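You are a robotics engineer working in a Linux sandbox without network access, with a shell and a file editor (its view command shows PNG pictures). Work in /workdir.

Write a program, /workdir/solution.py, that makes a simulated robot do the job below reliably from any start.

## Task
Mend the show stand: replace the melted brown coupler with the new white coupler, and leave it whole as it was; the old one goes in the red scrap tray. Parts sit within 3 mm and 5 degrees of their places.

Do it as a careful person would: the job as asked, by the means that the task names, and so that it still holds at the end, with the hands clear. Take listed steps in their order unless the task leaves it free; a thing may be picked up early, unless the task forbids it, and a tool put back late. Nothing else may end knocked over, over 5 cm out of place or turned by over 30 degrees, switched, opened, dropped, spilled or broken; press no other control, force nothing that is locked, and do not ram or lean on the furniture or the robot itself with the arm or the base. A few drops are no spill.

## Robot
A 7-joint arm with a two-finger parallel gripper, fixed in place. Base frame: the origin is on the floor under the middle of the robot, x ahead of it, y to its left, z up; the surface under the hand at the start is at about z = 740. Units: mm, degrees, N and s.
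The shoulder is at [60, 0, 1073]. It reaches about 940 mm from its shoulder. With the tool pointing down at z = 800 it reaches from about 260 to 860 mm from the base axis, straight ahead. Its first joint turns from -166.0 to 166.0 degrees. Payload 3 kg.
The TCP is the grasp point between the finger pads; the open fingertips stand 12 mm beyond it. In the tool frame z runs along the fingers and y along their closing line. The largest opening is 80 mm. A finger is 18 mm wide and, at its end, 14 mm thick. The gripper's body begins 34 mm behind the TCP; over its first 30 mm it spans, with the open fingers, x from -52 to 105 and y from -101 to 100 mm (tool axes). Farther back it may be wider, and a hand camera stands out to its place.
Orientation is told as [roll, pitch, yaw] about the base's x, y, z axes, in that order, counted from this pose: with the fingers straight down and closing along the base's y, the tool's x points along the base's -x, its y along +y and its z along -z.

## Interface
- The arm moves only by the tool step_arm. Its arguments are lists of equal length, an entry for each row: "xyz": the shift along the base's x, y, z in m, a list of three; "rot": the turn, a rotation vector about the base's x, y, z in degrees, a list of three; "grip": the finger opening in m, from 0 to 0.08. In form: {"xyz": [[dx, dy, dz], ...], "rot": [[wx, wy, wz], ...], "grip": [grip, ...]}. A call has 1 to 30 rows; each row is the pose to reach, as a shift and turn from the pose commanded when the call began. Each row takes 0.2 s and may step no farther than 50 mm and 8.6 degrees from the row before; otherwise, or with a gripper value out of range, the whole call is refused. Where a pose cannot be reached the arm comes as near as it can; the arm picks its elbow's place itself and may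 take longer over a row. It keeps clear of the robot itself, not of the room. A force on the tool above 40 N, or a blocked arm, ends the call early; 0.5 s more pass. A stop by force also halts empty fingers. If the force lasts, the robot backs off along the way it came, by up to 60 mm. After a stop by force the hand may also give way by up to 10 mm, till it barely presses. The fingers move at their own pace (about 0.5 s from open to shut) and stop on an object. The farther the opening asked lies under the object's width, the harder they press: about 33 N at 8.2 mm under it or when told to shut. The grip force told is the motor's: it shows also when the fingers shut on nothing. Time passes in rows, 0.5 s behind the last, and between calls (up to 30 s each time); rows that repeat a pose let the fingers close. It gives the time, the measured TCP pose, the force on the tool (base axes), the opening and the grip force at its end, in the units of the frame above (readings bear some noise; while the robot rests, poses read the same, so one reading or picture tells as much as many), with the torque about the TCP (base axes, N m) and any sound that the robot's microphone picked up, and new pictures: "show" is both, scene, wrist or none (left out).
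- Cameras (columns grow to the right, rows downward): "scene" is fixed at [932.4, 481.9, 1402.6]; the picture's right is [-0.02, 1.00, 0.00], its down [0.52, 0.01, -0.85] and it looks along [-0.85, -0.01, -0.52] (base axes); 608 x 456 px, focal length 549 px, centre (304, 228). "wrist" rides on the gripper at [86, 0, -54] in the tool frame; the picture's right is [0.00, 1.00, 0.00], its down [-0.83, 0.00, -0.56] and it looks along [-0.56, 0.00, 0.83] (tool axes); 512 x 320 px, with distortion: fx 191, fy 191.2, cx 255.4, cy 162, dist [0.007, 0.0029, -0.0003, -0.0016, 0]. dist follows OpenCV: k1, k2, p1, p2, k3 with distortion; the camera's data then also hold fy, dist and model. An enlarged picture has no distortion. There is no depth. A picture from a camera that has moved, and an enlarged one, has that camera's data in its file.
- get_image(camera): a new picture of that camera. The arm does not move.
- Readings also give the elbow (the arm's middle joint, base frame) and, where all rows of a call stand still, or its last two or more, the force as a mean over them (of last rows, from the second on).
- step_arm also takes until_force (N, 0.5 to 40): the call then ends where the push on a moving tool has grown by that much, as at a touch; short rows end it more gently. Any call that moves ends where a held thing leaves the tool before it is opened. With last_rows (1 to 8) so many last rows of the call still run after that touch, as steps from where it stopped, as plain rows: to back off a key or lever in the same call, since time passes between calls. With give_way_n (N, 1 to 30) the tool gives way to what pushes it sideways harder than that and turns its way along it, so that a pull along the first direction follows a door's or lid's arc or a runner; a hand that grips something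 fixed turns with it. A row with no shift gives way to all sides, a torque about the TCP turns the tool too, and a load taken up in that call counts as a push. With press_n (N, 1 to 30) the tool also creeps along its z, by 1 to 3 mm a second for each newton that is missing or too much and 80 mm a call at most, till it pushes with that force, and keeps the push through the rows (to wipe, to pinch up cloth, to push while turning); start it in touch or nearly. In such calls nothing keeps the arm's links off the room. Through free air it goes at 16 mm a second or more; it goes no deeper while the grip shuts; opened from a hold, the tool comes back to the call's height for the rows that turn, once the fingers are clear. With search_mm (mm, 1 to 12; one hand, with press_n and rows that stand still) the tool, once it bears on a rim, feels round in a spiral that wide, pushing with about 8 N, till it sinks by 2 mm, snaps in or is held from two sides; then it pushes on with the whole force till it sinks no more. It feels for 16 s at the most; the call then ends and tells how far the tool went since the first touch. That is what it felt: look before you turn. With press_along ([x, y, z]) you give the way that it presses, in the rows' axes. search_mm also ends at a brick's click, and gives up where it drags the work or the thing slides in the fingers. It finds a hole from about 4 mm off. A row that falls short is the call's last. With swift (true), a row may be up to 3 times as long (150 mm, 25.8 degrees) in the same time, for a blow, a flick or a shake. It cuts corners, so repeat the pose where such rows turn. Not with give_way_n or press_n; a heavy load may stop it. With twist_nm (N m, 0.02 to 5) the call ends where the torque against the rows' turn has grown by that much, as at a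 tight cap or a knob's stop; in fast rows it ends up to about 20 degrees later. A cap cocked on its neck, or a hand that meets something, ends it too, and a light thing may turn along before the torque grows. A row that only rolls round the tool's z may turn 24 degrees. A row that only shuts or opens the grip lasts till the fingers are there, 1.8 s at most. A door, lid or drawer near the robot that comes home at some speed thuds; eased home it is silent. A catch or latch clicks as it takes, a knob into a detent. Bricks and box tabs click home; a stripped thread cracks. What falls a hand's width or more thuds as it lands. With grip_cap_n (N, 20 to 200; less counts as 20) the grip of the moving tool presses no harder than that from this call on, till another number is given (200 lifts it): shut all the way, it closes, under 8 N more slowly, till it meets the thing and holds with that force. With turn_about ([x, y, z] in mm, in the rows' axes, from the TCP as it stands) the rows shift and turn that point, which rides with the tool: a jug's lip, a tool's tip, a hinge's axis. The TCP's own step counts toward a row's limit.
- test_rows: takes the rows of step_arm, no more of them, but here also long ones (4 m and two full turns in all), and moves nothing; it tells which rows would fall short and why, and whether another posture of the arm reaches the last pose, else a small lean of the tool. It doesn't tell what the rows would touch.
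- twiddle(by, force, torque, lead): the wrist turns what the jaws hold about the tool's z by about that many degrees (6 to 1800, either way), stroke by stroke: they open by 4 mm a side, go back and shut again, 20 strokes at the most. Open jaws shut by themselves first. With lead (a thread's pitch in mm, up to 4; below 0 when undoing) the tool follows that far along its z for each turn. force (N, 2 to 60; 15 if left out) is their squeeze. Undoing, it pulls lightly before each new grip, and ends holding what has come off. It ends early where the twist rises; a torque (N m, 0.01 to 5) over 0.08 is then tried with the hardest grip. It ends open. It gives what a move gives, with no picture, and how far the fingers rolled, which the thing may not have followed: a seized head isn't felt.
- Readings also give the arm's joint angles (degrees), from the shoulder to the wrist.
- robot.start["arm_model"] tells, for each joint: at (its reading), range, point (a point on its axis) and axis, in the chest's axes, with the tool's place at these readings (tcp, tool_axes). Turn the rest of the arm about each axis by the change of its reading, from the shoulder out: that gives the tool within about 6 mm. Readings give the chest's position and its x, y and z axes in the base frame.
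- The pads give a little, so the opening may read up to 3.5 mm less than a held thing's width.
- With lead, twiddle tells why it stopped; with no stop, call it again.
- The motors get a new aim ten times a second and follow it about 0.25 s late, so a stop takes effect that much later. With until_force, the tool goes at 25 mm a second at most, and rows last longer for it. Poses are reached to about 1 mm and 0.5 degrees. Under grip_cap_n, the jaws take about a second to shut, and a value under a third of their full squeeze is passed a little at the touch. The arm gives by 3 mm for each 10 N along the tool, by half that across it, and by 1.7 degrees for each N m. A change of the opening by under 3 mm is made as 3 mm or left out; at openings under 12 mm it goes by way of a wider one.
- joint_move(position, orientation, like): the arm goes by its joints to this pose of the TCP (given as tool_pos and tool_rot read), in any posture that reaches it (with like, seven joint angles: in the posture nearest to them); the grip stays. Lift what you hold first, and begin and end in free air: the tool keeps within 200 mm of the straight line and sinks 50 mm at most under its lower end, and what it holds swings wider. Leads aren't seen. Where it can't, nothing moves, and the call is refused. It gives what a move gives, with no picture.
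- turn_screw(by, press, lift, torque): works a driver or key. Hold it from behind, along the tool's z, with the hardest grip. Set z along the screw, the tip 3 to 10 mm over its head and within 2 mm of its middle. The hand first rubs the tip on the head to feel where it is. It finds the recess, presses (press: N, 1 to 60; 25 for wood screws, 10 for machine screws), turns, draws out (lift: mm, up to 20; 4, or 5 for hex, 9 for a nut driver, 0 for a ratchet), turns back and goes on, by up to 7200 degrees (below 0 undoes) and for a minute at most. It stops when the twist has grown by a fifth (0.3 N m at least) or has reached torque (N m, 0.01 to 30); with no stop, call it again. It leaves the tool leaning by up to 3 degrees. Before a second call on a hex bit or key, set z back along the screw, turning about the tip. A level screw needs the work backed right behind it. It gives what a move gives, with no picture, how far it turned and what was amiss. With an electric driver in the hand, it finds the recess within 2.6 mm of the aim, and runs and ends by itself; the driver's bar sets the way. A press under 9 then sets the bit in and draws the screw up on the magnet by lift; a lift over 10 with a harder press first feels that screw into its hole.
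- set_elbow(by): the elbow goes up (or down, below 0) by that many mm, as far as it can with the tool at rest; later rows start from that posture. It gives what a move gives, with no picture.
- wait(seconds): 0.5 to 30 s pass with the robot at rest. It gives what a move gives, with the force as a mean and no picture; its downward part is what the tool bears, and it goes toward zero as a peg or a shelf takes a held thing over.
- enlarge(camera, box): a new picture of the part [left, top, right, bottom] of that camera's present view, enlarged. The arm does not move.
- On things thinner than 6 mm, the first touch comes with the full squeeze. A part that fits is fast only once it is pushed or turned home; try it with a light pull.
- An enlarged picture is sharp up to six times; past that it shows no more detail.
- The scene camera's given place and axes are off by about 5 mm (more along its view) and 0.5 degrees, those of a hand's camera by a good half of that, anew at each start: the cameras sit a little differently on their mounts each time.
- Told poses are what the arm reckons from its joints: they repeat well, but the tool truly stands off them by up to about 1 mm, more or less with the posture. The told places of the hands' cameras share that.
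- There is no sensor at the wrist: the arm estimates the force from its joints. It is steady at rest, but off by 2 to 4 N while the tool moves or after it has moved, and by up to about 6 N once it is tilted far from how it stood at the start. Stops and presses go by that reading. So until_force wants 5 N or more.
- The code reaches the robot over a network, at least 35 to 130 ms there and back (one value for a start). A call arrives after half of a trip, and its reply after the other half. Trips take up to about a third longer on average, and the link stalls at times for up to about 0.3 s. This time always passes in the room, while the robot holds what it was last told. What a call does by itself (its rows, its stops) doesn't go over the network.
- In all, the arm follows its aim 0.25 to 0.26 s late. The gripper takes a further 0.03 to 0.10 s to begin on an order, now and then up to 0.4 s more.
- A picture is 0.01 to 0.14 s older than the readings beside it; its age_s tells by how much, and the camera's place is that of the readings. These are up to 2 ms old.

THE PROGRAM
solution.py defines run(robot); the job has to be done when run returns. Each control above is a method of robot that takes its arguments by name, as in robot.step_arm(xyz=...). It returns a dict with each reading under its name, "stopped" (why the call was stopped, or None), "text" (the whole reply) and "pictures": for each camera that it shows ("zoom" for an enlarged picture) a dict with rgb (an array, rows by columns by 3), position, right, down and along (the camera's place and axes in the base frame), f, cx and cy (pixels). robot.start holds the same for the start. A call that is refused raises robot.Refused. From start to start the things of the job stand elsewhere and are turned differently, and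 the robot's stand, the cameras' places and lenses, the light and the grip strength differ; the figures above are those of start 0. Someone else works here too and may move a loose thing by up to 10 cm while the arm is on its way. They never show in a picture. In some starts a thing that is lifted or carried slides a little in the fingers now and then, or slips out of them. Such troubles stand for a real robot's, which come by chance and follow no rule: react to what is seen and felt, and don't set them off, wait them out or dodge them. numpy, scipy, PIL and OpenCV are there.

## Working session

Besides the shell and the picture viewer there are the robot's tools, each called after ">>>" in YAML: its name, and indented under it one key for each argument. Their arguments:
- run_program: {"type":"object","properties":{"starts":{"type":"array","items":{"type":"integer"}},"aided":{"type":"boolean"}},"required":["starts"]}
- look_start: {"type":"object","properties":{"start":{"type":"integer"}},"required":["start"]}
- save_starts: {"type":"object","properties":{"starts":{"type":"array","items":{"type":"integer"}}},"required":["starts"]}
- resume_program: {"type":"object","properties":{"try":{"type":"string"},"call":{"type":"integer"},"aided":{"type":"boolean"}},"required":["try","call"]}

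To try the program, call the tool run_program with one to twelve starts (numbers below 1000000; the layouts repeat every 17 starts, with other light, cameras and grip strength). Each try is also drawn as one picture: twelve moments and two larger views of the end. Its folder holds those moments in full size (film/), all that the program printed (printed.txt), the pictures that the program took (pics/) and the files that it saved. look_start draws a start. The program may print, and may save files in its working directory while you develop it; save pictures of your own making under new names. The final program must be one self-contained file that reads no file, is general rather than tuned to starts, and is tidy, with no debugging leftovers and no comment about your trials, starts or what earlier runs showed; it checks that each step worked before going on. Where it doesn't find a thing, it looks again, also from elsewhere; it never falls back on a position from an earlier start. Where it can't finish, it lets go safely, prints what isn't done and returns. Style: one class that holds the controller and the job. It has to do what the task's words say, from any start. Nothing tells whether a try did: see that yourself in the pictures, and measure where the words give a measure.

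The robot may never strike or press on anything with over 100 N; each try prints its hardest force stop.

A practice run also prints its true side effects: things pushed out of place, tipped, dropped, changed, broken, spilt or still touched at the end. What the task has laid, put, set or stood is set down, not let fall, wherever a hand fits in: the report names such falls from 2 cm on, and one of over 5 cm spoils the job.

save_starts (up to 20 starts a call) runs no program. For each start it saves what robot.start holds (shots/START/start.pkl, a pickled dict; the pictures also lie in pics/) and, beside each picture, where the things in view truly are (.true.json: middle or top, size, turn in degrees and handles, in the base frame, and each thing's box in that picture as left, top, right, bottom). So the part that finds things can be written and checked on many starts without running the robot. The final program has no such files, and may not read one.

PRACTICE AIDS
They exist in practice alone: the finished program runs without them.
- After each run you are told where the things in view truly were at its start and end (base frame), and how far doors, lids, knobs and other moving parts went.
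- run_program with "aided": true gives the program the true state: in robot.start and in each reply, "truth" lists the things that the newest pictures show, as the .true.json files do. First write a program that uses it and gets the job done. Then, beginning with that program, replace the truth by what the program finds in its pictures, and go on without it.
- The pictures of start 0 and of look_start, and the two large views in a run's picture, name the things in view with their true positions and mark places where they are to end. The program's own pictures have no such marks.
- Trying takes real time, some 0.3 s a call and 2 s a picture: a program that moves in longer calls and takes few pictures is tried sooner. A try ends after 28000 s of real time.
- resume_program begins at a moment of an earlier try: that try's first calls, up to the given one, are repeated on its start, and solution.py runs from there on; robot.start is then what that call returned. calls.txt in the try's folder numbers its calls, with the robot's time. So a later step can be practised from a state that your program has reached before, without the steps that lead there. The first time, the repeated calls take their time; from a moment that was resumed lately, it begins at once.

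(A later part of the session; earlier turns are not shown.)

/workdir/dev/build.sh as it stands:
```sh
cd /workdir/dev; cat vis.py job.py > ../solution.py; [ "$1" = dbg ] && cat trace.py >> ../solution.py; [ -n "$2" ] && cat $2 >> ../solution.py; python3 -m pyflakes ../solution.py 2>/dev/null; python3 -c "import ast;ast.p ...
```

```bash
cd /workdir/dev; sed -n 420,900p job.py
```

```text
        return (tilt_of(part.place) < 4 and abs(part.place[2, 3] - TABLE) < 4
                and apart(part.place, self.stand) > 145 and min(apart(part.place, p) for p in others) > 100)

    def scrapped(self, part):
        middle = carry_points(np.linalg.inv(self.tray.place) @ part.place, (0, 0, 7))
        return bool(np.all(np.abs(middle) < (42, 32, 24)))

    # ------------------------------------------------------------ handling

    def lose(self):
        """Notes that the load has left the fingers, and ends the step."""
        part, self.held = self.held, None
        part.place, part.seen, part.fallen = self.hand() @ self.in_hand, False, True
        self.reading = self.robot.wait(seconds=1.5)
        raise InterruptedError(f"the {part.name} slipped out of the fingers")

    def grip_point(self, part):
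        """Where the part is taken. On the shaft, the fingertips have room to reach down past the coupler."""
        if overturned(part.place):
            return footing(part.shape, part.place) + (0, 0, 14.5)
        return carry_points(part.place, (0, 0, 7 if part.ribbed and self.mounted(part) else part.grip))

    def grips(self, part):
        """The hand poses that hold the part across its axis."""
        place, axis = levelled(part.place), part.place[:3, 2]
        if overturned(place):
            frame = pose(self.grip_point(part), np.degrees(np.arctan2(axis[1], axis[0])))
        else:
            frame = pose(self.grip_point(part) - place[:3, 3]) @ place @ pose(yaw=self.heading - yaw_of(place))
        hands = [frame @ pose((0, 0, 1.5 * (lean != 0)), turn, lean) for lean in (0, -20) for turn in range(0, 360, 15)]
        return [hand for hand in hands if abs(hand[:3, 1] @ axis) < 0.2]

    def pick(self, part):
        """Takes the part, looking at it again above it and between the open fingers, and lifts it clear."""
        self.set_grip(part.gape)
        for _ in range(6):
            grip = self.roomiest(self.grips(part), part.gape, part,
                                 lambda hand: 25 * tilt_of(np.linalg.inv(hand) @ part.place))
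            self.travel(grip @ pose((0, 0, 55)))
            for height in (0, None):
                aimed = self.grip_point(part)
                if not self.examine(part):
                    self.back_off()
                    if not self.seek(part, part.place, 130):
                        self.locate(part)
                    break
                shift = self.grip_point(part) - aimed
                grip = pose(shift) @ grip
                if np.linalg.norm(shift) > (8 if height == 0 else 2):
                    self.back_off()
                    break
                if height is None:
                    self.take(part)
                    return
                self.go(grip @ pose((0, 0, 40)))
                if self.go(grip, 5, until_force=9):
                    raise InterruptedError(f"the fingers met something on their way to the {part.name}")
        raise InterruptedError(f"the {part.name} does not stay in one place")

    def take(self, part):
        self.set_grip(0)
        if abs(self.reading["opening"] - part.width) > 4.5:
            self.set_grip(part.gape)
            raise InterruptedError(f"the fingers did not close on the {part.name}")
        self.held, self.in_hand = part, np.linalg.inv(self.hand()) @ part.place
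        self.in_hand[1, 3], part.fallen = 0, False
        self.rise(22 if part.place[2, 3] > TABLE + 10 else 14, 3)
        self.examine_load()

    def examine_load(self):
        """Measures how the load sits in the fingers now. Tells whether that could be made out."""
        part, hand = self.held, self.hand()
        part.place = hand @ self.in_hand
        part.seen = self.examine(part)
        self.in_hand = np.linalg.inv(hand) @ part.place
        return part.seen

    def holding_at(self, place):
        """The hand pose that holds the load at the place."""
        return place @ np.linalg.inv(levelled(self.in_hand))

    def offer(self, place, height, period, opening, turn_cost=0):
        """Carries the load to that height above the place, turned about the upright by any number of periods,
        and measures it there. Gives the place, turned so."""
        places = [pose(place[:3, 3], turn) @ pose(-place[:3, 3]) @ place for turn in range(0, 360, period)]
        hands = [self.holding_at(p) for p in places]
        hand = self.roomiest(hands, opening, self.held, lambda h: turn_cost * abs(wrap(yaw_of(h) - yaw_of(hands[0]))))
        self.travel(pose((0, 0, height)) @ hand)
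        self.examine_load()
        return next(p for p, h in zip(places, hands) if h is hand)

    def lower(self, place, height):
        """Lines the load up at that height above the place and lowers it until it touches."""
        hand = self.holding_at(place)
        self.go(pose((0, 0, height)) @ hand, 6)
        if not self.go(pose((0, 0, -8)) @ hand, 2, until_force=6):
            raise InterruptedError(f"the {self.held.name} found nothing to rest on")

    def release(self, opening):
        part, self.held = self.held, None
        part.place, part.seen = self.hand() @ self.in_hand, False
        self.set_grip(opening)
        self.go(self.aim @ pose((0, 0, 55)), 12)
        self.examine(part)

    def back_off(self):
        """Lifts the hand away from where it is, as far as it will go, unless it is high already."""
        self.aim = self.hand()
        with suppress(InterruptedError):
            if self.held:
                self.rise(15, 5)
                self.examine_load()
            elif self.lowest(self.aim, self.body(self.grip), self.heights(25)) > self.aim[2, 3] - 30:
                self.go(self.aim @ pose((0, 0, 55)), 12)

    # ------------------------------------------------------------ the steps

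    def park(self, part):
        """Sets the load down on a free spot of the mat."""
        spot = self.free_spot(part) @ pose(yaw=yaw_of(part.place))
        if overturned(part.place):
            spot = spot @ pose((0, 0, 16)) @ self.in_hand
        self.lower(self.offer(spot, 20, 15, part.gape), 8)
        self.release(part.gape)

    def scrap(self, part):
        """Sets the load down in the middle of the tray, whose floor the fingertips may meet first."""
        for _ in range(4):
            aimed = self.tray.place
            rest = self.offer(aimed @ pose((0, 0, 16)) @ self.in_hand, 70, 15, 38)
            if self.examine(self.tray) and apart(self.tray.place, aimed) < 4:
                self.lower(rest, 32)
                self.rise(1.5)
                self.release(38)
                return
            self.rise(100)
            if not self.seek(self.tray, aimed, 170):
                self.locate(self.tray)
        raise InterruptedError("the scrap tray does not stay in one place")

    def turn_over(self, part):
        """Sets an overturned coupler down on the mat, tipped towards upright as far as the hand can lean."""
        lean = np.clip(tilt_of(self.in_hand) - 30, 0, 62)
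        rest = self.free_spot(part) @ pose((0, 0, 16), self.heading, lean) @ self.in_hand
        self.lower(self.offer(rest, 35, 15, part.gape), 22)
        part.fallen = True
        self.release(part.gape)

    def push_on(self, part):
        """Slides the new coupler onto the shaft, its ribs as those of the old one were, and presses it home."""
        def on_shaft():
            return (self.hand() @ self.in_hand)[2, 3] < part.seat + 5

        self.snapped = False
        seat = self.offer(self.seat(part), 24, part.period, part.gape)
        if not part.seen:
            raise InterruptedError("the new coupler has shifted in the fingers")
        self.lower(seat, 14)
        if not on_shaft():
            self.press(10, 5, search_mm=3)
            self.press(2, 6)
        if not on_shaft():
            raise InterruptedError("the new coupler did not find the shaft")
        self.release(part.gape)
        if apart(part.place, self.stand) < 3 and tilt_of(part.place) < 8:
            self.press_home(part)

    def press_home(self, part):
        """Presses on the coupler's boss with the shut fingertips, until it snaps or the push is a firm one."""
        tips = pose((*self.stand[:2, 3], part.seat + 27), yaw_of(self.aim))
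        self.set_grip(0)
        for force in (34, 38):
            self.go(pose((0, 0, 7)) @ tips, 12)
            self.go(pose((0, 0, -17)) @ tips, 1, until_force=force)
            if self.snapped:
                break
        self.go(pose((0, 0, 42)) @ tips, 12)
        self.set_grip(part.gape)
        part.seen = self.examine(part)

    def set_on(self, part):
        """Sets the platter on the coupler, or the lighthouse in the platter's socket, turned as it was."""
        seat = self.offer(self.seat(part), 24, part.period, part.gape, turn_cost=1.5)
        for _ in range(5):
            self.lower(seat, 14)
            self.examine_load()
            if self.mounted(part, 2.5):
                self.release(part.gape)
                return
            self.rise(12, 4)
            self.examine_load()
            seat = seat @ pose(yaw=25 if part is self.platter else 0)
        raise InterruptedError(f"the {part.name} does not go down into its seat")

    def inspect(self, part):
        """Looks at the part from just above it."""
        self.set_grip(part.gape)
        self.travel(pose(part.place[:3, 3] + (0, 0, part.grip + 70), self.heading))
        return self.examine(part)

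    def bring(self, part, deliver, arrived):
        """Takes a part and delivers it, over again if need be, until it is seen to have arrived."""
        for _ in range(8):
            try:
                if self.held:
                    self.park(part)
                self.survey(part)
                if arrived(part) and (part is self.old or (self.inspect(part) and arrived(part))):
                    return
                self.pick(part)
                (self.turn_over if part is self.new and overturned(part.place) else deliver)(part)
                if part.seen and arrived(part):
                    return
            except InterruptedError as mishap:
                print(f"Trying again: {mishap}")
                self.back_off()
        raise RuntimeError(f"the {part.name} could not be brought to its place")

    def take_out_old(self):
        """Notes how the old coupler's ribs stand, and takes it to the tray."""
        self.old.place = self.seat(self.old)
        if not self.inspect(self.old):
            self.locate(self.old)
        self.rib_yaw = yaw_of(self.old.place)
        self.find_posts()
        self.bring(self.old, self.scrap, self.scrapped)

    def give_up(self):
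        """Sets down whatever is held, on a free spot or else right where it is, and takes the hand away."""
        troubles = (InterruptedError, RuntimeError, self.robot.Refused)
        with suppress(*troubles):
            if self.held:
                self.park(self.held)
        with suppress(*troubles):
            if self.held:
                self.go(pose((0, 0, TABLE - self.aim[2, 3])) @ self.aim, 3, until_force=6)
                self.release(self.held.gape)
        with suppress(*troubles):
            if not self.held:
                self.rise(max(TABLE + 240 - self.aim[2, 3], 0))

    def mend(self):
        steps = [("find the stand", lambda: self.calibrate(self.find_stand())),
                 ("take the lighthouse off", lambda: self.bring(self.lighthouse, self.park, self.parked)),
                 ("take the platter off", lambda: self.bring(self.platter, self.park, self.parked)),
                 ("put the old coupler in the tray", self.take_out_old),
                 ("push the new coupler on", lambda: self.bring(self.new, self.push_on, self.mounted)),
                 ("put the platter back", lambda: self.bring(self.platter, self.set_on, self.mounted)),
                 ("put the lighthouse back", lambda: self.bring(self.lighthouse, self.set_on, self.mounted)),
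                 ("check the tray", lambda: self.bring(self.old, self.scrap, self.scrapped))]
        for index, (_, step) in enumerate(steps):
            try:
                step()
            except (InterruptedError, RuntimeError, self.robot.Refused) as reason:
                self.give_up()
                print(f"Stopped: {reason}. Not done: {', '.join(name for name, _ in steps[index:])}.")
                return
        print("The stand is mended.")


def run(robot):
    StandMender(robot).mend()
```

```bash
cd /workdir/dev; cat trace.py; cat flip.py; cat sum.sh; sh build.sh dbg; ls /workdir/runs | tail -8
```

```text
# ---- development trace
import sys as _sys, pickle as _pk, time as _time, traceback as _tb
_run = run
def run(robot):
    log = open('log.txt', 'w', buffering=1); real = _sys.stdout; shots = []; last = {}
    class Tee:
        def write(s, t): log.write(t); real.write(t)
        def flush(s): pass
    _sys.stdout = Tee()
    def P(m): return '-' if m is None else '[%.1f %.1f %.1f y%.0f t%.1f]' % (*m[:3, 3], yaw_of(m), tilt_of(m))
    def hue(part, place):
        v = last['view']
        if v is None or 'coupler' not in part.name: return ''
        h = v.tints[silhouette(v, placed(part.shape, place)) > v.hidden, 1]
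        return ' hue %.2f %.2f %.2f' % tuple(np.percentile(h, (7, 25, 93))) if len(h) else ''
    def wrapm(name):
        f = getattr(StandMender, name)
        def g(self, *a, **k):
            what = ' '.join(getattr(x, 'name', None) or (P(x) if getattr(x, 'shape', None) == (4, 4) else '') for x in a[:2])
            if name not in ('examine', 'follow', 'look', 'roomiest', 'free_spot'): log.write('%.0f > %s %s\n' % (self.reading['time_s'], name, what))
            try: r = f(self, *a, **k)
            finally:
                if name == 'follow' and (k or self.reading['stopped'] or self.reading.get('heard')):
                    n = self.reading; log.write('     follow %s %s F%s op%s %s %s\n' % ({x: y for x, y in k.items() if x != 'press_along'}, P(self.hand()), n['wrist_force'], n['opening'], (n['stopped'] or '')[:60], n.get('heard', '')))
            if name == 'look': last['view'] = r; last['rec'] = None
            if name in ('roomiest', 'free_spot'): log.write('     %s %s\n' % (name, P(r)))
            if name == 'examine':
                best = last.get('rec') or (None, 0, 0)
                log.write('     #%d examine %s -> %s q%.2f %s%s\n' % (len(shots), what, r, best[2], P(best[0]), hue(a[0], best[0]) + (' inhand ' + P(np.linalg.inv(self.hand()) @ best[0]) + ' op%s' % self.reading['opening']) if self.held is a[0] and best[0] is not None else ''))
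                v = last['view']
                if v is not None:
                    im = v.rgb.clip(0, 255).astype(np.uint8).copy()
                    for p in np.round(visible_edges(v, a[0].shape, best[0])[1]).astype(int): im[max(p[1], 0), max(p[0], 0)] = (255, 0, 255)
                    cv2.putText(im, '#%d %s %.2f' % (len(shots), a[0].name, best[2]), (5, 15), 0, .55, (255, 255, 0), 2)
                    shots.append(cv2.imencode('.jpg', im[..., ::-1])[1])
            if name == 'chart': log.write('     joints %s\n' % self.reading['joint angles'])
            if name == 'chart': last['chart'] = (self.mat, self.heights(0))
            if name == 'find_posts': log.write('     posts %s ribs %.1f\n' % (P(self.stand), self.rib_yaw))
            if name == 'calibrate': log.write('     stand %s corr %s cast %s\n' % (P(self.stand), P(self.correction), np.round(self.cast, 2)))
            return r
        setattr(StandMender, name, g)
    global recognise
    rec0 = recognise
    def recognise(*a, **k):
        r = rec0(*a, **k); last['rec'] = (r[0], 0, r[1]); return r
    if not hasattr(StandMender, '_w'):
        StandMender._w = 1
        for n in 'find_posts look follow examine seek locate survey chart calibrate pass_mast pick take offer lower release back_off bring roomiest free_spot lose give_up push_on press_home'.split():
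            if hasattr(StandMender, n): wrapm(n)
    try: _run(robot)
    except BaseException: _tb.print_exc(file=log); raise
    finally: _pk.dump(dict(shots=shots, chart=last.get('chart')), open('trace.pkl', 'wb')); _sys.stdout = real


def _mend(self):
    self.calibrate(self.find_stand())
    part = self.new
    self.survey(part)
    def truth(tag):
        r = self.robot.get_image(camera='wrist')
        print('TRUTH', tag, [(t.get('middle', t.get('centre')), t.get('tilt'), t.get('yaw')) for t in r.get('truth', []) if 'coupler' in str(t)])
    for k in range(5):
        self.pick(part)
        if k == 0:
            self.in_hand0 = self.in_hand
            lean = (62, 62, -20)[0]
            h = 2 - carry_points(pose(pitch=lean), self.body(part.gape, part))[:, 2].min()
        if not overturned(part.place):
            # hold it leaning back, so that the turn tips it over
            self.park(part)
            g0 = StandMender.grips
            StandMender.grips = lambda s, p: g0(s, p)[24:]
            self.pick(part)
            StandMender.grips = g0
            lean = 62
            rest = self.free_spot(part) @ pose((0, 0, 16), self.heading, lean) @ self.in_hand
            self.lower(self.offer(rest, 35, 15, part.gape), 22)
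            if k % 2 == 0: self.rise(12)
            part.fallen = True
            self.release(part.gape)
        else:
            self.turn_over(part)
        self.survey(part)
        truth(k); print('  believed tilt %.0f' % tilt_of(part.place), part.place[:3, 3].round(1))
StandMender.mend = _mend
for d in /workdir/runs/$1_*; do echo "== $(basename $d)"; grep -E "Trying|Stopped|Error|False|> (locate|lose|pass_mast|press_home|back_off)|search_mm" $d/log.txt | cut -c1-170; python3 - $d <<'P'
import re,sys
t=open(sys.argv[1]+'/log.txt').read()
q={}
for m in re.finditer(r'examine (\w+)[^\n]*-> True q([\d.]+)',t): q[m[1]]=min(q.get(m[1],1),float(m[2]))
print('   minq',q,'snap' if 'snap' in t else 'NOSNAP', 'mended' if 'is mended' in t else 'NOT MENDED')
P
done
1144 ../solution.py
031_start214
031_start215
031_start217
031_start218
032_start1
032_start7
033_start1
033_start7
```

>>> run_program:
  starts: [219,220,221,222,223,224,225,226,227,228,229,230]

```text
start 219: the program ran to its end; ended at 237 s after 210 calls; force stops 0; side effects: none; picture: runs/034_start219/film.png
truly, at the start (base frame, mm): new white coupler middle [183.0, 419.0, 747.0], turned -50.0 degrees; teal platter middle [10.0, 590.0, 814.0], turned 0.0 degrees; model lighthouse middle [10.0, 590.0, 866.0], turned 0.0 degrees; scrap tray top [195.0, 612.0, 744.0], turned 0.0 degrees
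truly, at the end (base frame, mm): teal platter middle [10.0, 590.0, 814.0], turned 0.0 degrees; model lighthouse middle [10.0, 590.0, 866.0], turned 0.0 degrees; melted brown coupler middle [190.0, 606.0, 751.0], turned -6.0 degrees; scrap tray top [195.0, 612.0, 744.0], turned 0.0 degrees; red scrap tray middle [195.0, 612.0, 755.0], turned 0.0 degrees; show stand leaflet middle [107.0, 815.0, 873.0], turned 10.0 degrees
The stand is mended.

start 220: the program ran to its end; ended at 243 s after 206 calls; force stops 0; side effects: none; picture: runs/034_start220/film.png
truly, at the start (base frame, mm): new white coupler middle [228.0, 526.0, 747.0], turned -94.0 degrees; teal platter middle [110.0, 590.0, 814.0], turned 0.0 degrees; model lighthouse middle [110.0, 590.0, 866.0], turned 0.0 degrees; scrap tray top [295.0, 612.0, 744.0], turned 0.0 degrees; red scrap tray middle [295.0, 612.0, 755.0], turned 0.0 degrees; black plug middle [464.0, 533.0, 746.0], turned 0.0 degrees
truly, at the end (base frame, mm): teal platter middle [109.0, 590.0, 814.0], turned 0.0 degrees; model lighthouse middle [109.0, 590.0, 866.0], turned -1.0 degrees; melted brown coupler middle [299.0, 609.0, 751.0], turned -25.0 degrees; scrap tray top [295.0, 613.0, 744.0], turned 0.0 degrees; red scrap tray middle [295.0, 613.0, 755.0], turned 0.0 degrees; show stand leaflet middle [153.0, 861.0, 873.0], turned -15.0 degrees
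The stand is mended.

start 221: the program ran to its end; ended at 342 s after 307 calls; force stops 0; side effects: none; picture: runs/034_start221/film.png
truly, at the start (base frame, mm): new white coupler middle [242.0, 380.0, 747.0], turned 79.0 degrees; teal platter middle [110.0, 590.0, 814.0], turned 0.0 degrees; model lighthouse middle [110.0, 590.0, 866.0], turned 0.0 degrees; scrap tray top [328.0, 573.0, 744.0], turned -99.0 degrees
truly, at the end (base frame, mm): teal platter middle [110.0, 590.0, 814.0], turned 2.0 degrees; model lighthouse middle [110.0, 590.0, 866.0], turned 0.0 degrees; melted brown coupler middle [329.0, 572.0, 751.0], turned 7.0 degrees; scrap tray top [328.0, 573.0, 744.0], turned -99.0 degrees; red scrap tray middle [328.0, 573.0, 755.0], turned -99.0 degrees; show stand leaflet middle [138.0, 866.0, 873.0], turned 15.0 degrees
Trying again: the platter slipped out of the fingers
Trying again: the old coupler slipped out of the fingers
The stand is mended.

start 222: the program ran to its end; ended at 246 s after 225 calls; force stops 0; side effects: none; picture: runs/034_start222/film.png
truly, at the start (base frame, mm): new white coupler middle [307.0, 577.0, 747.0], turned 119.0 degrees; teal platter middle [160.0, 640.0, 814.0], turned 0.0 degrees; model lighthouse middle [160.0, 640.0, 866.0], turned 0.0 degrees; scrap tray top [306.0, 676.0, 744.0], turned -88.0 degrees
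truly, at the end (base frame, mm): teal platter middle [161.0, 640.0, 814.0], turned 2.0 degrees; model lighthouse middle [161.0, 640.0, 866.0], turned 0.0 degrees; melted brown coupler middle [307.0, 674.0, 751.0], turned -50.0 degrees; scrap tray top [307.0, 677.0, 744.0], turned -88.0 degrees; red scrap tray middle [307.0, 677.0, 755.0], turned -88.0 degrees; show stand leaflet middle [184.0, 884.0, 873.0], turned 10.0 degrees
Trying again: the platter slipped out of the fingers
The stand is mended.

start 223: the program ran to its end; ended at 237 s after 205 calls; force stops 0; side effects: none; picture: runs/034_start223/film.png
truly, at the start (base frame, mm): new white coupler middle [269.0, 576.0, 747.0], turned -133.0 degrees; teal platter middle [160.0, 690.0, 814.0], turned 0.0 degrees; model lighthouse middle [160.0, 690.0, 866.0], turned 0.0 degrees; scrap tray top [345.0, 712.0, 744.0], turned 0.0 degrees
truly, at the end (base frame, mm): teal platter middle [160.0, 690.0, 814.0], turned -2.0 degrees; model lighthouse middle [160.0, 690.0, 866.0], turned 1.0 degrees; melted brown coupler middle [350.0, 713.0, 751.0], turned -18.0 degrees; scrap tray top [345.0, 712.0, 744.0], turned 0.0 degrees; red scrap tray middle [345.0, 712.0, 755.0], turned 0.0 degrees; show stand leaflet middle [215.0, 971.0, 873.0], turned -13.0 degrees
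The stand is mended.

start 224: the program ran to its end; ended at 234 s after 202 calls; force stops 0; side effects: none; picture: runs/034_start224/film.png
truly, at the start (base frame, mm): new white coupler middle [303.0, 678.0, 747.0], turned -82.0 degrees; teal platter middle [110.0, 640.0, 814.0], turned 0.0 degrees; model lighthouse middle [110.0, 640.0, 866.0], turned 0.0 degrees; scrap tray top [272.0, 477.0, 744.0], turned 157.0 degrees; red scrap tray middle [272.0, 477.0, 755.0], turned 157.0 degrees
truly, at the end (base frame, mm): teal platter middle [110.0, 640.0, 814.0], turned 0.0 degrees; model lighthouse middle [109.0, 640.0, 866.0], turned 0.0 degrees; melted brown coupler middle [267.0, 475.0, 751.0], turned 12.0 degrees; scrap tray top [272.0, 477.0, 744.0], turned 157.0 degrees; red scrap tray middle [272.0, 477.0, 755.0], turned 157.0 degrees; show stand leaflet middle [162.0, 895.0, 873.0], turned 16.0 degrees
The stand is mended.

start 225: the program ran to its end; ended at 233 s after 206 calls; force stops 0; side effects: none; picture: runs/034_start225/film.png
truly, at the start (base frame, mm): new white coupler middle [137.0, 487.0, 747.0], turned -90.0 degrees; teal platter middle [160.0, 590.0, 814.0], turned 0.0 degrees; model lighthouse middle [160.0, 590.0, 866.0], turned 0.0 degrees; scrap tray top [410.0, 547.0, 744.0], turned 70.0 degrees
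truly, at the end (base frame, mm): teal platter middle [159.0, 590.0, 814.0], turned 0.0 degrees; model lighthouse middle [159.0, 591.0, 866.0], turned 0.0 degrees; melted brown coupler middle [406.0, 547.0, 751.0], turned 52.0 degrees; scrap tray top [410.0, 546.0, 744.0], turned 70.0 degrees; show stand leaflet middle [264.0, 840.0, 873.0], turned 9.0 degrees; red scrap tray middle [410.0, 546.0, 755.0], turned 70.0 degrees
The stand is mended.

start 226: the program ran to its end; ended at 229 s after 200 calls; force stops 0; side effects: none; picture: runs/034_start226/film.png
truly, at the start (base frame, mm): new white coupler middle [155.0, 561.0, 747.0], turned -128.0 degrees; teal platter middle [10.0, 690.0, 814.0], turned 0.0 degrees; model lighthouse middle [10.0, 690.0, 866.0], turned 0.0 degrees; scrap tray top [230.0, 667.0, 744.0], turned 151.0 degrees; black plug middle [406.0, 633.0, 746.0], turned 0.0 degrees; black plug middle [364.0, 633.0, 746.0], turned 0.0 degrees
truly, at the end (base frame, mm): teal platter middle [10.0, 691.0, 814.0], turned 0.0 degrees; model lighthouse middle [10.0, 690.0, 866.0], turned -6.0 degrees; melted brown coupler middle [233.0, 665.0, 751.0], turned 5.0 degrees; scrap tray top [230.0, 668.0, 744.0], turned 151.0 degrees; red scrap tray middle [230.0, 668.0, 755.0], turned 151.0 degrees; show stand leaflet middle [97.0, 948.0, 873.0], turned 2.0 degrees
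The stand is mended.

start 227: the program ran to its end; ended at 227 s after 200 calls; force stops 0; side effects: none; picture: runs/034_start227/film.png
truly, at the start (base frame, mm): new white coupler middle [731.0, 358.0, 747.0], turned 142.0 degrees; teal platter middle [601.0, 445.0, 814.0], turned -45.0 degrees; model lighthouse middle [601.0, 445.0, 866.0], turned -45.0 degrees; scrap tray top [709.0, 197.0, 744.0], turned 72.0 degrees
truly, at the end (base frame, mm): teal platter middle [602.0, 446.0, 814.0], turned -45.0 degrees; model lighthouse middle [601.0, 445.0, 866.0], turned -45.0 degrees; melted brown coupler middle [715.0, 199.0, 751.0], turned -133.0 degrees; scrap tray top [710.0, 197.0, 744.0], turned 72.0 degrees; red scrap tray middle [710.0, 197.0, 755.0], turned 72.0 degrees; show stand leaflet middle [818.0, 645.0, 873.0], turned -44.0 degrees
The stand is mended.

start 228: the program ran to its end; ended at 229 s after 200 calls; force stops 0; side effects: none; picture: runs/034_start228/film.png
truly, at the start (base frame, mm): new white coupler middle [320.0, 605.0, 747.0], turned 180.0 degrees; teal platter middle [60.0, 690.0, 814.0], turned 0.0 degrees; model lighthouse middle [60.0, 690.0, 866.0], turned 0.0 degrees; scrap tray top [245.0, 712.0, 744.0], turned 0.0 degrees
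truly, at the end (base frame, mm): teal platter middle [60.0, 690.0, 814.0], turned 0.0 degrees; model lighthouse middle [60.0, 690.0, 866.0], turned 0.0 degrees; melted brown coupler middle [248.0, 711.0, 751.0], turned 31.0 degrees; scrap tray top [245.0, 712.0, 744.0], turned 0.0 degrees; red scrap tray middle [245.0, 712.0, 755.0], turned 0.0 degrees; show stand leaflet middle [147.0, 928.0, 873.0], turned -14.0 degrees
The stand is mended.

start 229: the program ran to its end; ended at 290 s after 262 calls; force stops 0; side effects: none; picture: runs/034_start229/film.png
truly, at the start (base frame, mm): new white coupler middle [329.0, 507.0, 747.0], turned 124.0 degrees; teal platter middle [210.0, 590.0, 814.0], turned 0.0 degrees; model lighthouse middle [210.0, 590.0, 866.0], turned 0.0 degrees; scrap tray top [451.0, 507.0, 744.0], turned -94.0 degrees
truly, at the end (base frame, mm): teal platter middle [210.0, 590.0, 814.0], turned -3.0 degrees; model lighthouse middle [210.0, 591.0, 866.0], turned -2.0 degrees; melted brown coupler middle [449.0, 510.0, 751.0], turned 72.0 degrees; scrap tray top [452.0, 507.0, 744.0], turned -94.0 degrees; red scrap tray middle [452.0, 507.0, 755.0], turned -94.0 degrees; show stand leaflet middle [273.0, 863.0, 873.0], turned 6.0 degrees
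Trying again: the platter slipped out of the fingers
The stand is mended.

start 230: the program ran to its end; ended at 223 s after 200 calls; force stops 0; side effects: none; picture: runs/034_start230/film.png
truly, at the start (base frame, mm): new white coupler middle [352.0, 667.0, 747.0], turned -123.0 degrees; teal platter middle [210.0, 590.0, 814.0], turned 0.0 degrees; model lighthouse middle [210.0, 590.0, 866.0], turned 0.0 degrees; scrap tray top [462.0, 496.0, 744.0], turned -47.0 degrees
truly, at the end (base frame, mm): teal platter middle [210.0, 591.0, 814.0], turned 0.0 degrees; model lighthouse middle [210.0, 590.0, 866.0], turned 0.0 degrees; melted brown coupler middle [463.0, 495.0, 751.0], turned -1.0 degrees; scrap tray top [462.0, 496.0, 744.0], turned -47.0 degrees; show stand leaflet middle [297.0, 829.0, 873.0], turned 2.0 degrees; red scrap tray middle [462.0, 496.0, 755.0], turned -47.0 degrees
The stand is mended.
```

```bash
cd /workdir/dev; sh sum.sh 034
```

```text
== 034_start219
     #35 examine new coupler -> False q0.09 [186.0 415.0 740.0 y69 t0.0]
133 > back_off 
159 > press_home new coupler
   minq {'lighthouse': 0.7, 'new': 0.55, 'scrap': 0.71, 'platter': 0.81, 'old': 0.65} snap mended
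== 034_start220
     #34 examine new coupler -> False q0.02 [226.0 525.0 740.0 y153 t0.0]
137 > back_off 
164 > press_home new coupler
   minq {'lighthouse': 0.7, 'new': 0.57, 'scrap': 0.8, 'platter': 0.65, 'old': 0.62} snap mended
== 034_start221
75 > lose 
Trying again: the platter slipped out of the fingers
77 > back_off 
     #16 examine platter -> False q0.48 [107.7 586.8 814.0 y85 t6.0]
     #17 examine platter [117.8 597.3 740.0 y85 t0.0] -> False q0.05 [128.5 610.7 740.0 y85 t0.0]
     #18 examine platter [453.8 573.3 740.0 y85 t0.0] -> False q0.05 [454.3 571.7 740.0 y85 t0.0]
     #19 examine platter [-58.2 333.3 740.0 y85 t0.0] -> False q0.08 [-49.2 337.2 740.0 y85 t0.0]
     #22 examine platter -> False q0.49 [108.1 585.4 809.2 y85 t4.9]
     #24 examine platter -> False q0.05 [128.1 650.0 740.0 y85 t0.0]
90 > back_off 
     #25 examine platter [69.4 621.6 740.0 y85 t0.0] -> False q0.30 [75.1 623.3 738.7 y85 t3.6]
     #26 examine platter [149.4 605.6 740.0 y85 t0.0] -> False q0.34 [147.4 607.0 739.9 y85 t1.9]
92 > locate platter
142 > lose 
Trying again: the old coupler slipped out of the fingers
144 > back_off 
     #44 examine old coupler -> False q0.28 [153.8 583.6 793.9 y-152 t89.9]
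     #45 examine old coupler [-103.2 706.3 740.0 y11 t0.0] -> False q0.00 [-103.2 706.3 740.0 y11 t0.0]
     #46 examine old coupler [361.8 532.3 740.0 y11 t0.0] -> False q0.22 [360.8 534.2 754.2 y180 t90.0]
     #47 examine old coupler [373.8 616.3 740.0 y11 t0.0] -> False q0.20 [373.8 607.7 755.5 y-180 t90.0]
     #48 examine old coupler [-100.2 700.3 740.0 y11 t0.0] -> False q0.00 [-100.2 700.3 740.0 y11 t0.0]
     #49 examine old coupler [373.8 610.3 740.0 y11 t0.0] -> False q0.17 [374.4 598.6 754.8 y165 t90.0]
     #50 examine old coupler [361.8 541.3 740.0 y11 t0.0] -> False q0.24 [360.7 533.6 754.1 y180 t90.1]
     #53 examine old coupler -> False q0.27 [155.5 583.8 793.8 y-179 t87.9]
     #54 examine old coupler [361.8 532.3 740.0 y11 t0.0] -> False q0.17 [360.8 534.2 754.3 y180 t90.0]
     #55 examine old coupler [-79.2 676.3 740.0 y11 t0.0] -> False q0.00 [-79.2 676.3 740.0 y11 t0.0]
     #56 examine old coupler [310.8 622.3 740.0 y11 t0.0] -> False q0.33 [316.7 613.3 753.7 y90 t90.0]
     #57 examine old coupler [373.8 610.3 740.0 y11 t0.0] -> False q0.23 [374.5 599.2 754.5 y165 t90.0]
     #58 examine old coupler [361.8 541.3 740.0 y11 t0.0] -> False q0.15 [361.6 530.6 753.3 y165 t90.0]
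     #59 examine old coupler [-85.2 682.3 740.0 y11 t0.0] -> False q0.00 [-85.2 682.3 740.0 y11 t0.0]
157 > locate old coupler
     #61 examine old coupler -> False q0.00 [136.1 587.6 779.0 y22 t0.0]
172 > back_off 
172 > locate old coupler
     follow {'press_n': 10, 'search_mm': 3} [109.9 589.9 801.0 y126 t0.4] F[-0.2, -0.7, 1.9] op26.9 stopped in row 5: it sank and bears again, or is held from t 
251 > press_home new coupler
     #79 examine new coupler -> False q0.51 [109.6 589.9 785.6 y118 t0.4]
   minq {'lighthouse': 0.62, 'new': 0.48, 'scrap': 0.68, 'platter': 0.55, 'old': 0.66} snap mended
== 034_start222
148 > press_home new coupler
177 > lose 
Trying again: the platter slipped out of the fingers
179 > back_off 
     #48 examine platter -> False q0.29 [89.4 476.5 784.4 y81 t11.5]
   minq {'lighthouse': 0.73, 'new': 0.67, 'scrap': 0.72, 'platter': 0.68, 'old': 0.6} snap mended
== 034_start223
155 > press_home new coupler
     #44 examine platter -> False q0.05 [84.5 511.0 743.0 y81 t0.9]
177 > back_off 
   minq {'lighthouse': 0.7, 'new': 0.66, 'scrap': 0.74, 'platter': 0.85, 'old': 0.69} snap mended
== 034_start224
     follow {'press_n': 10, 'search_mm': 3} [109.9 639.9 800.8 y45 t0.7] F[-1.9, 0.8, 2.1] op26.6 stopped in row 5: it sank and bears again, or is held from t 
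157 > press_home new coupler
   minq {'lighthouse': 0.71, 'new': 0.62, 'scrap': 0.74, 'platter': 0.73, 'old': 0.68} snap mended
== 034_start225
     #34 examine new coupler -> False q0.14 [132.8 495.6 740.0 y112 t0.0]
133 > back_off 
157 > press_home new coupler
   minq {'lighthouse': 0.73, 'new': 0.65, 'scrap': 0.7, 'platter': 0.82, 'old': 0.69} snap mended
== 034_start226
151 > press_home new coupler
   minq {'lighthouse': 0.69, 'new': 0.69, 'scrap': 0.73, 'platter': 0.85, 'old': 0.67} snap mended
== 034_start227
151 > press_home new coupler
   minq {'lighthouse': 0.69, 'new': 0.65, 'scrap': 0.76, 'platter': 0.83, 'old': 0.6} snap mended
== 034_start228
152 > press_home new coupler
   minq {'lighthouse': 0.66, 'new': 0.65, 'scrap': 0.61, 'platter': 0.81, 'old': 0.6} snap mended
== 034_start229
152 > press_home new coupler
173 > back_off 
193 > press_home new coupler
221 > lose 
Trying again: the platter slipped out of the fingers
223 > back_off 
     #60 examine platter -> False q0.33 [140.0 425.9 774.9 y75 t11.2]
   minq {'lighthouse': 0.68, 'new': 0.47, 'scrap': 0.69, 'platter': 0.71, 'old': 0.62} snap mended
== 034_start230
149 > press_home new coupler
   minq {'lighthouse': 0.71, 'new': 0.64, 'scrap': 0.79, 'platter': 0.83, 'old': 0.69} snap mended
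```

View /workdir/runs/034_start221/film.png

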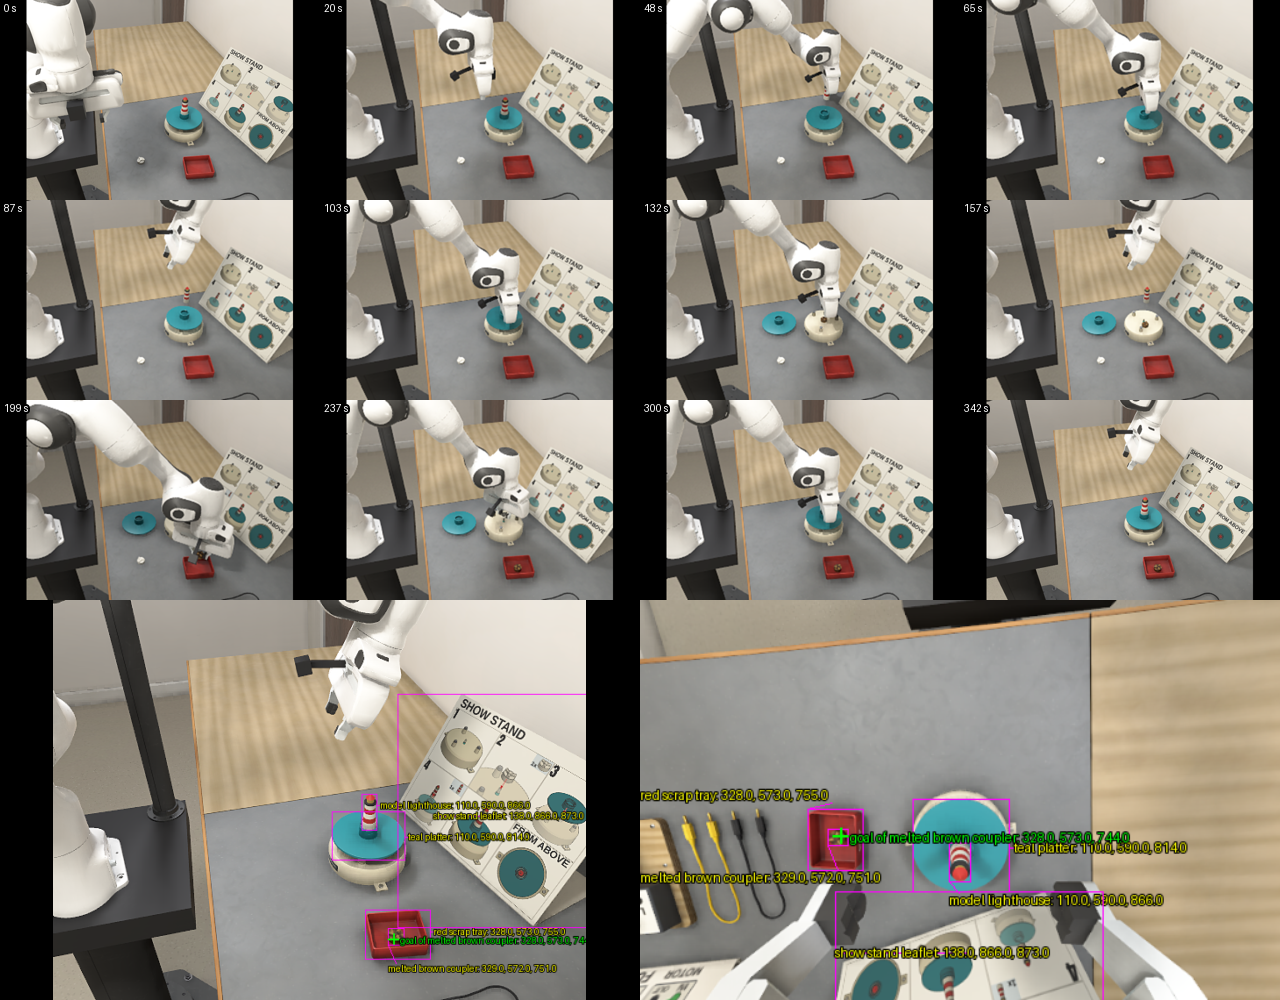

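```bash
cd /workdir/runs; awk '$1>=135 || f{f=1;print}' 034_start229/log.txt | sed -n '/take new/,/> bring platter/p' | cut -c1-200 | head -80
```

```text
137 > take new coupler
     #36 examine new coupler -> True q0.68 [329.3 506.7 754.7 y124 t0.6] hue -0.24 -0.23 -0.18 inhand [-0.5 0.0 -13.4 y-11 t0.5] op26.6
140 > push_on new coupler
140 > offer [209.8 589.1 786.0 y-1 t0.0] 
     roomiest [209.5 589.5 799.4 y131 t0.0]
     #37 examine new coupler -> True q0.64 [209.3 589.6 810.1 y120 t0.6] hue -0.27 -0.24 -0.19 inhand [0.3 0.1 -13.4 y-11 t0.5] op26.6
144 > lower [209.8 589.1 786.0 y119 t0.0] 
     follow {'until_force': 6} [210.2 589.5 801.4 y131 t0.1] F[-0.1, 1.2, 0.4] op26.6 stopped in row 9: the force on the tool changed by as much a 
149 > release 
     #38 examine new coupler -> True q0.53 [210.3 589.2 788.0 y121 t0.6]
152 > press_home new coupler
     follow {'until_force': 34} [210.1 589.7 814.6 y131 t0.0] F[0.8, -2.4, 3.6] op0.0 stopped in row 22: the force on the tool changed by as much  snap
     #39 examine new coupler -> True q0.47 [210.5 588.7 788.0 y121 t0.6]
163 > survey new coupler
     #40 examine lighthouse -> True q0.84 [30.1 663.9 740.1 y136 t0.1]
     #41 examine platter -> True q0.86 [136.2 410.1 743.5 y76 t0.7]
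     #42 examine old coupler -> True q0.79 [450.0 508.7 743.9 y72 t0.7]
     #43 examine new coupler -> True q0.67 [210.7 588.4 788.0 y119 t0.6]
     #44 examine scrap tray -> True q0.74 [453.5 505.5 740.0 y86 t0.0]
170 > chart 
     joints [64.5, 14.3, 12.6, 96.2, -2.3, 94.9, 2.1]
170 > pick new coupler
     roomiest [210.8 588.3 801.7 y76 t0.0]
     #45 examine new coupler -> True q0.76 [209.9 589.7 786.0 y119 t0.5]
173 > back_off 
     roomiest [209.8 589.7 793.0 y76 t0.0]
     #46 examine new coupler -> True q0.74 [209.8 589.7 786.0 y119 t0.5]
     follow {'until_force': 9} [210.3 589.5 793.3 y76 t0.1] F[0.9, -2.3, 2.3] op41.6  
     #47 examine new coupler -> True q0.72 [209.8 590.0 786.0 y119 t0.5]
179 > take new coupler
     follow {} [209.7 589.9 815.1 y75 t0.0] F[1.6, -1.2, -0.6] op26.9  pop
     #48 examine new coupler -> True q0.65 [209.5 590.6 807.7 y119 t0.6] hue -0.29 -0.25 -0.18 inhand [0.6 0.4 -7.4 y43 t0.6] op26.9
183 > push_on new coupler
183 > offer [209.8 589.1 786.0 y-1 t0.0] 
     roomiest [210.1 588.4 793.4 y76 t0.0]
     #49 examine new coupler -> True q0.61 [209.6 588.8 809.7 y120 t0.5] hue -0.28 -0.25 -0.18 inhand [0.6 0.5 -7.4 y44 t0.6] op26.9
186 > lower [209.8 589.1 786.0 y119 t0.0] 
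     follow {'until_force': 6} [210.1 589.2 794.7 y75 t0.1] F[-0.3, 1.0, -0.5] op26.9 stopped in row 8: the force on the tool changed by as much a 
190 > release 
     #50 examine new coupler -> True q0.74 [210.0 589.6 787.3 y119 t0.5]
193 > press_home new coupler
     follow {'until_force': 34} [210.0 589.7 814.5 y75 t0.1] F[0.0, -2.6, 3.3] op0.0 stopped in row 22: the force on the tool changed by as much  snap
     #51 examine new coupler -> True q0.77 [209.7 589.7 786.1 y119 t0.5]
203 > bring platter 
```

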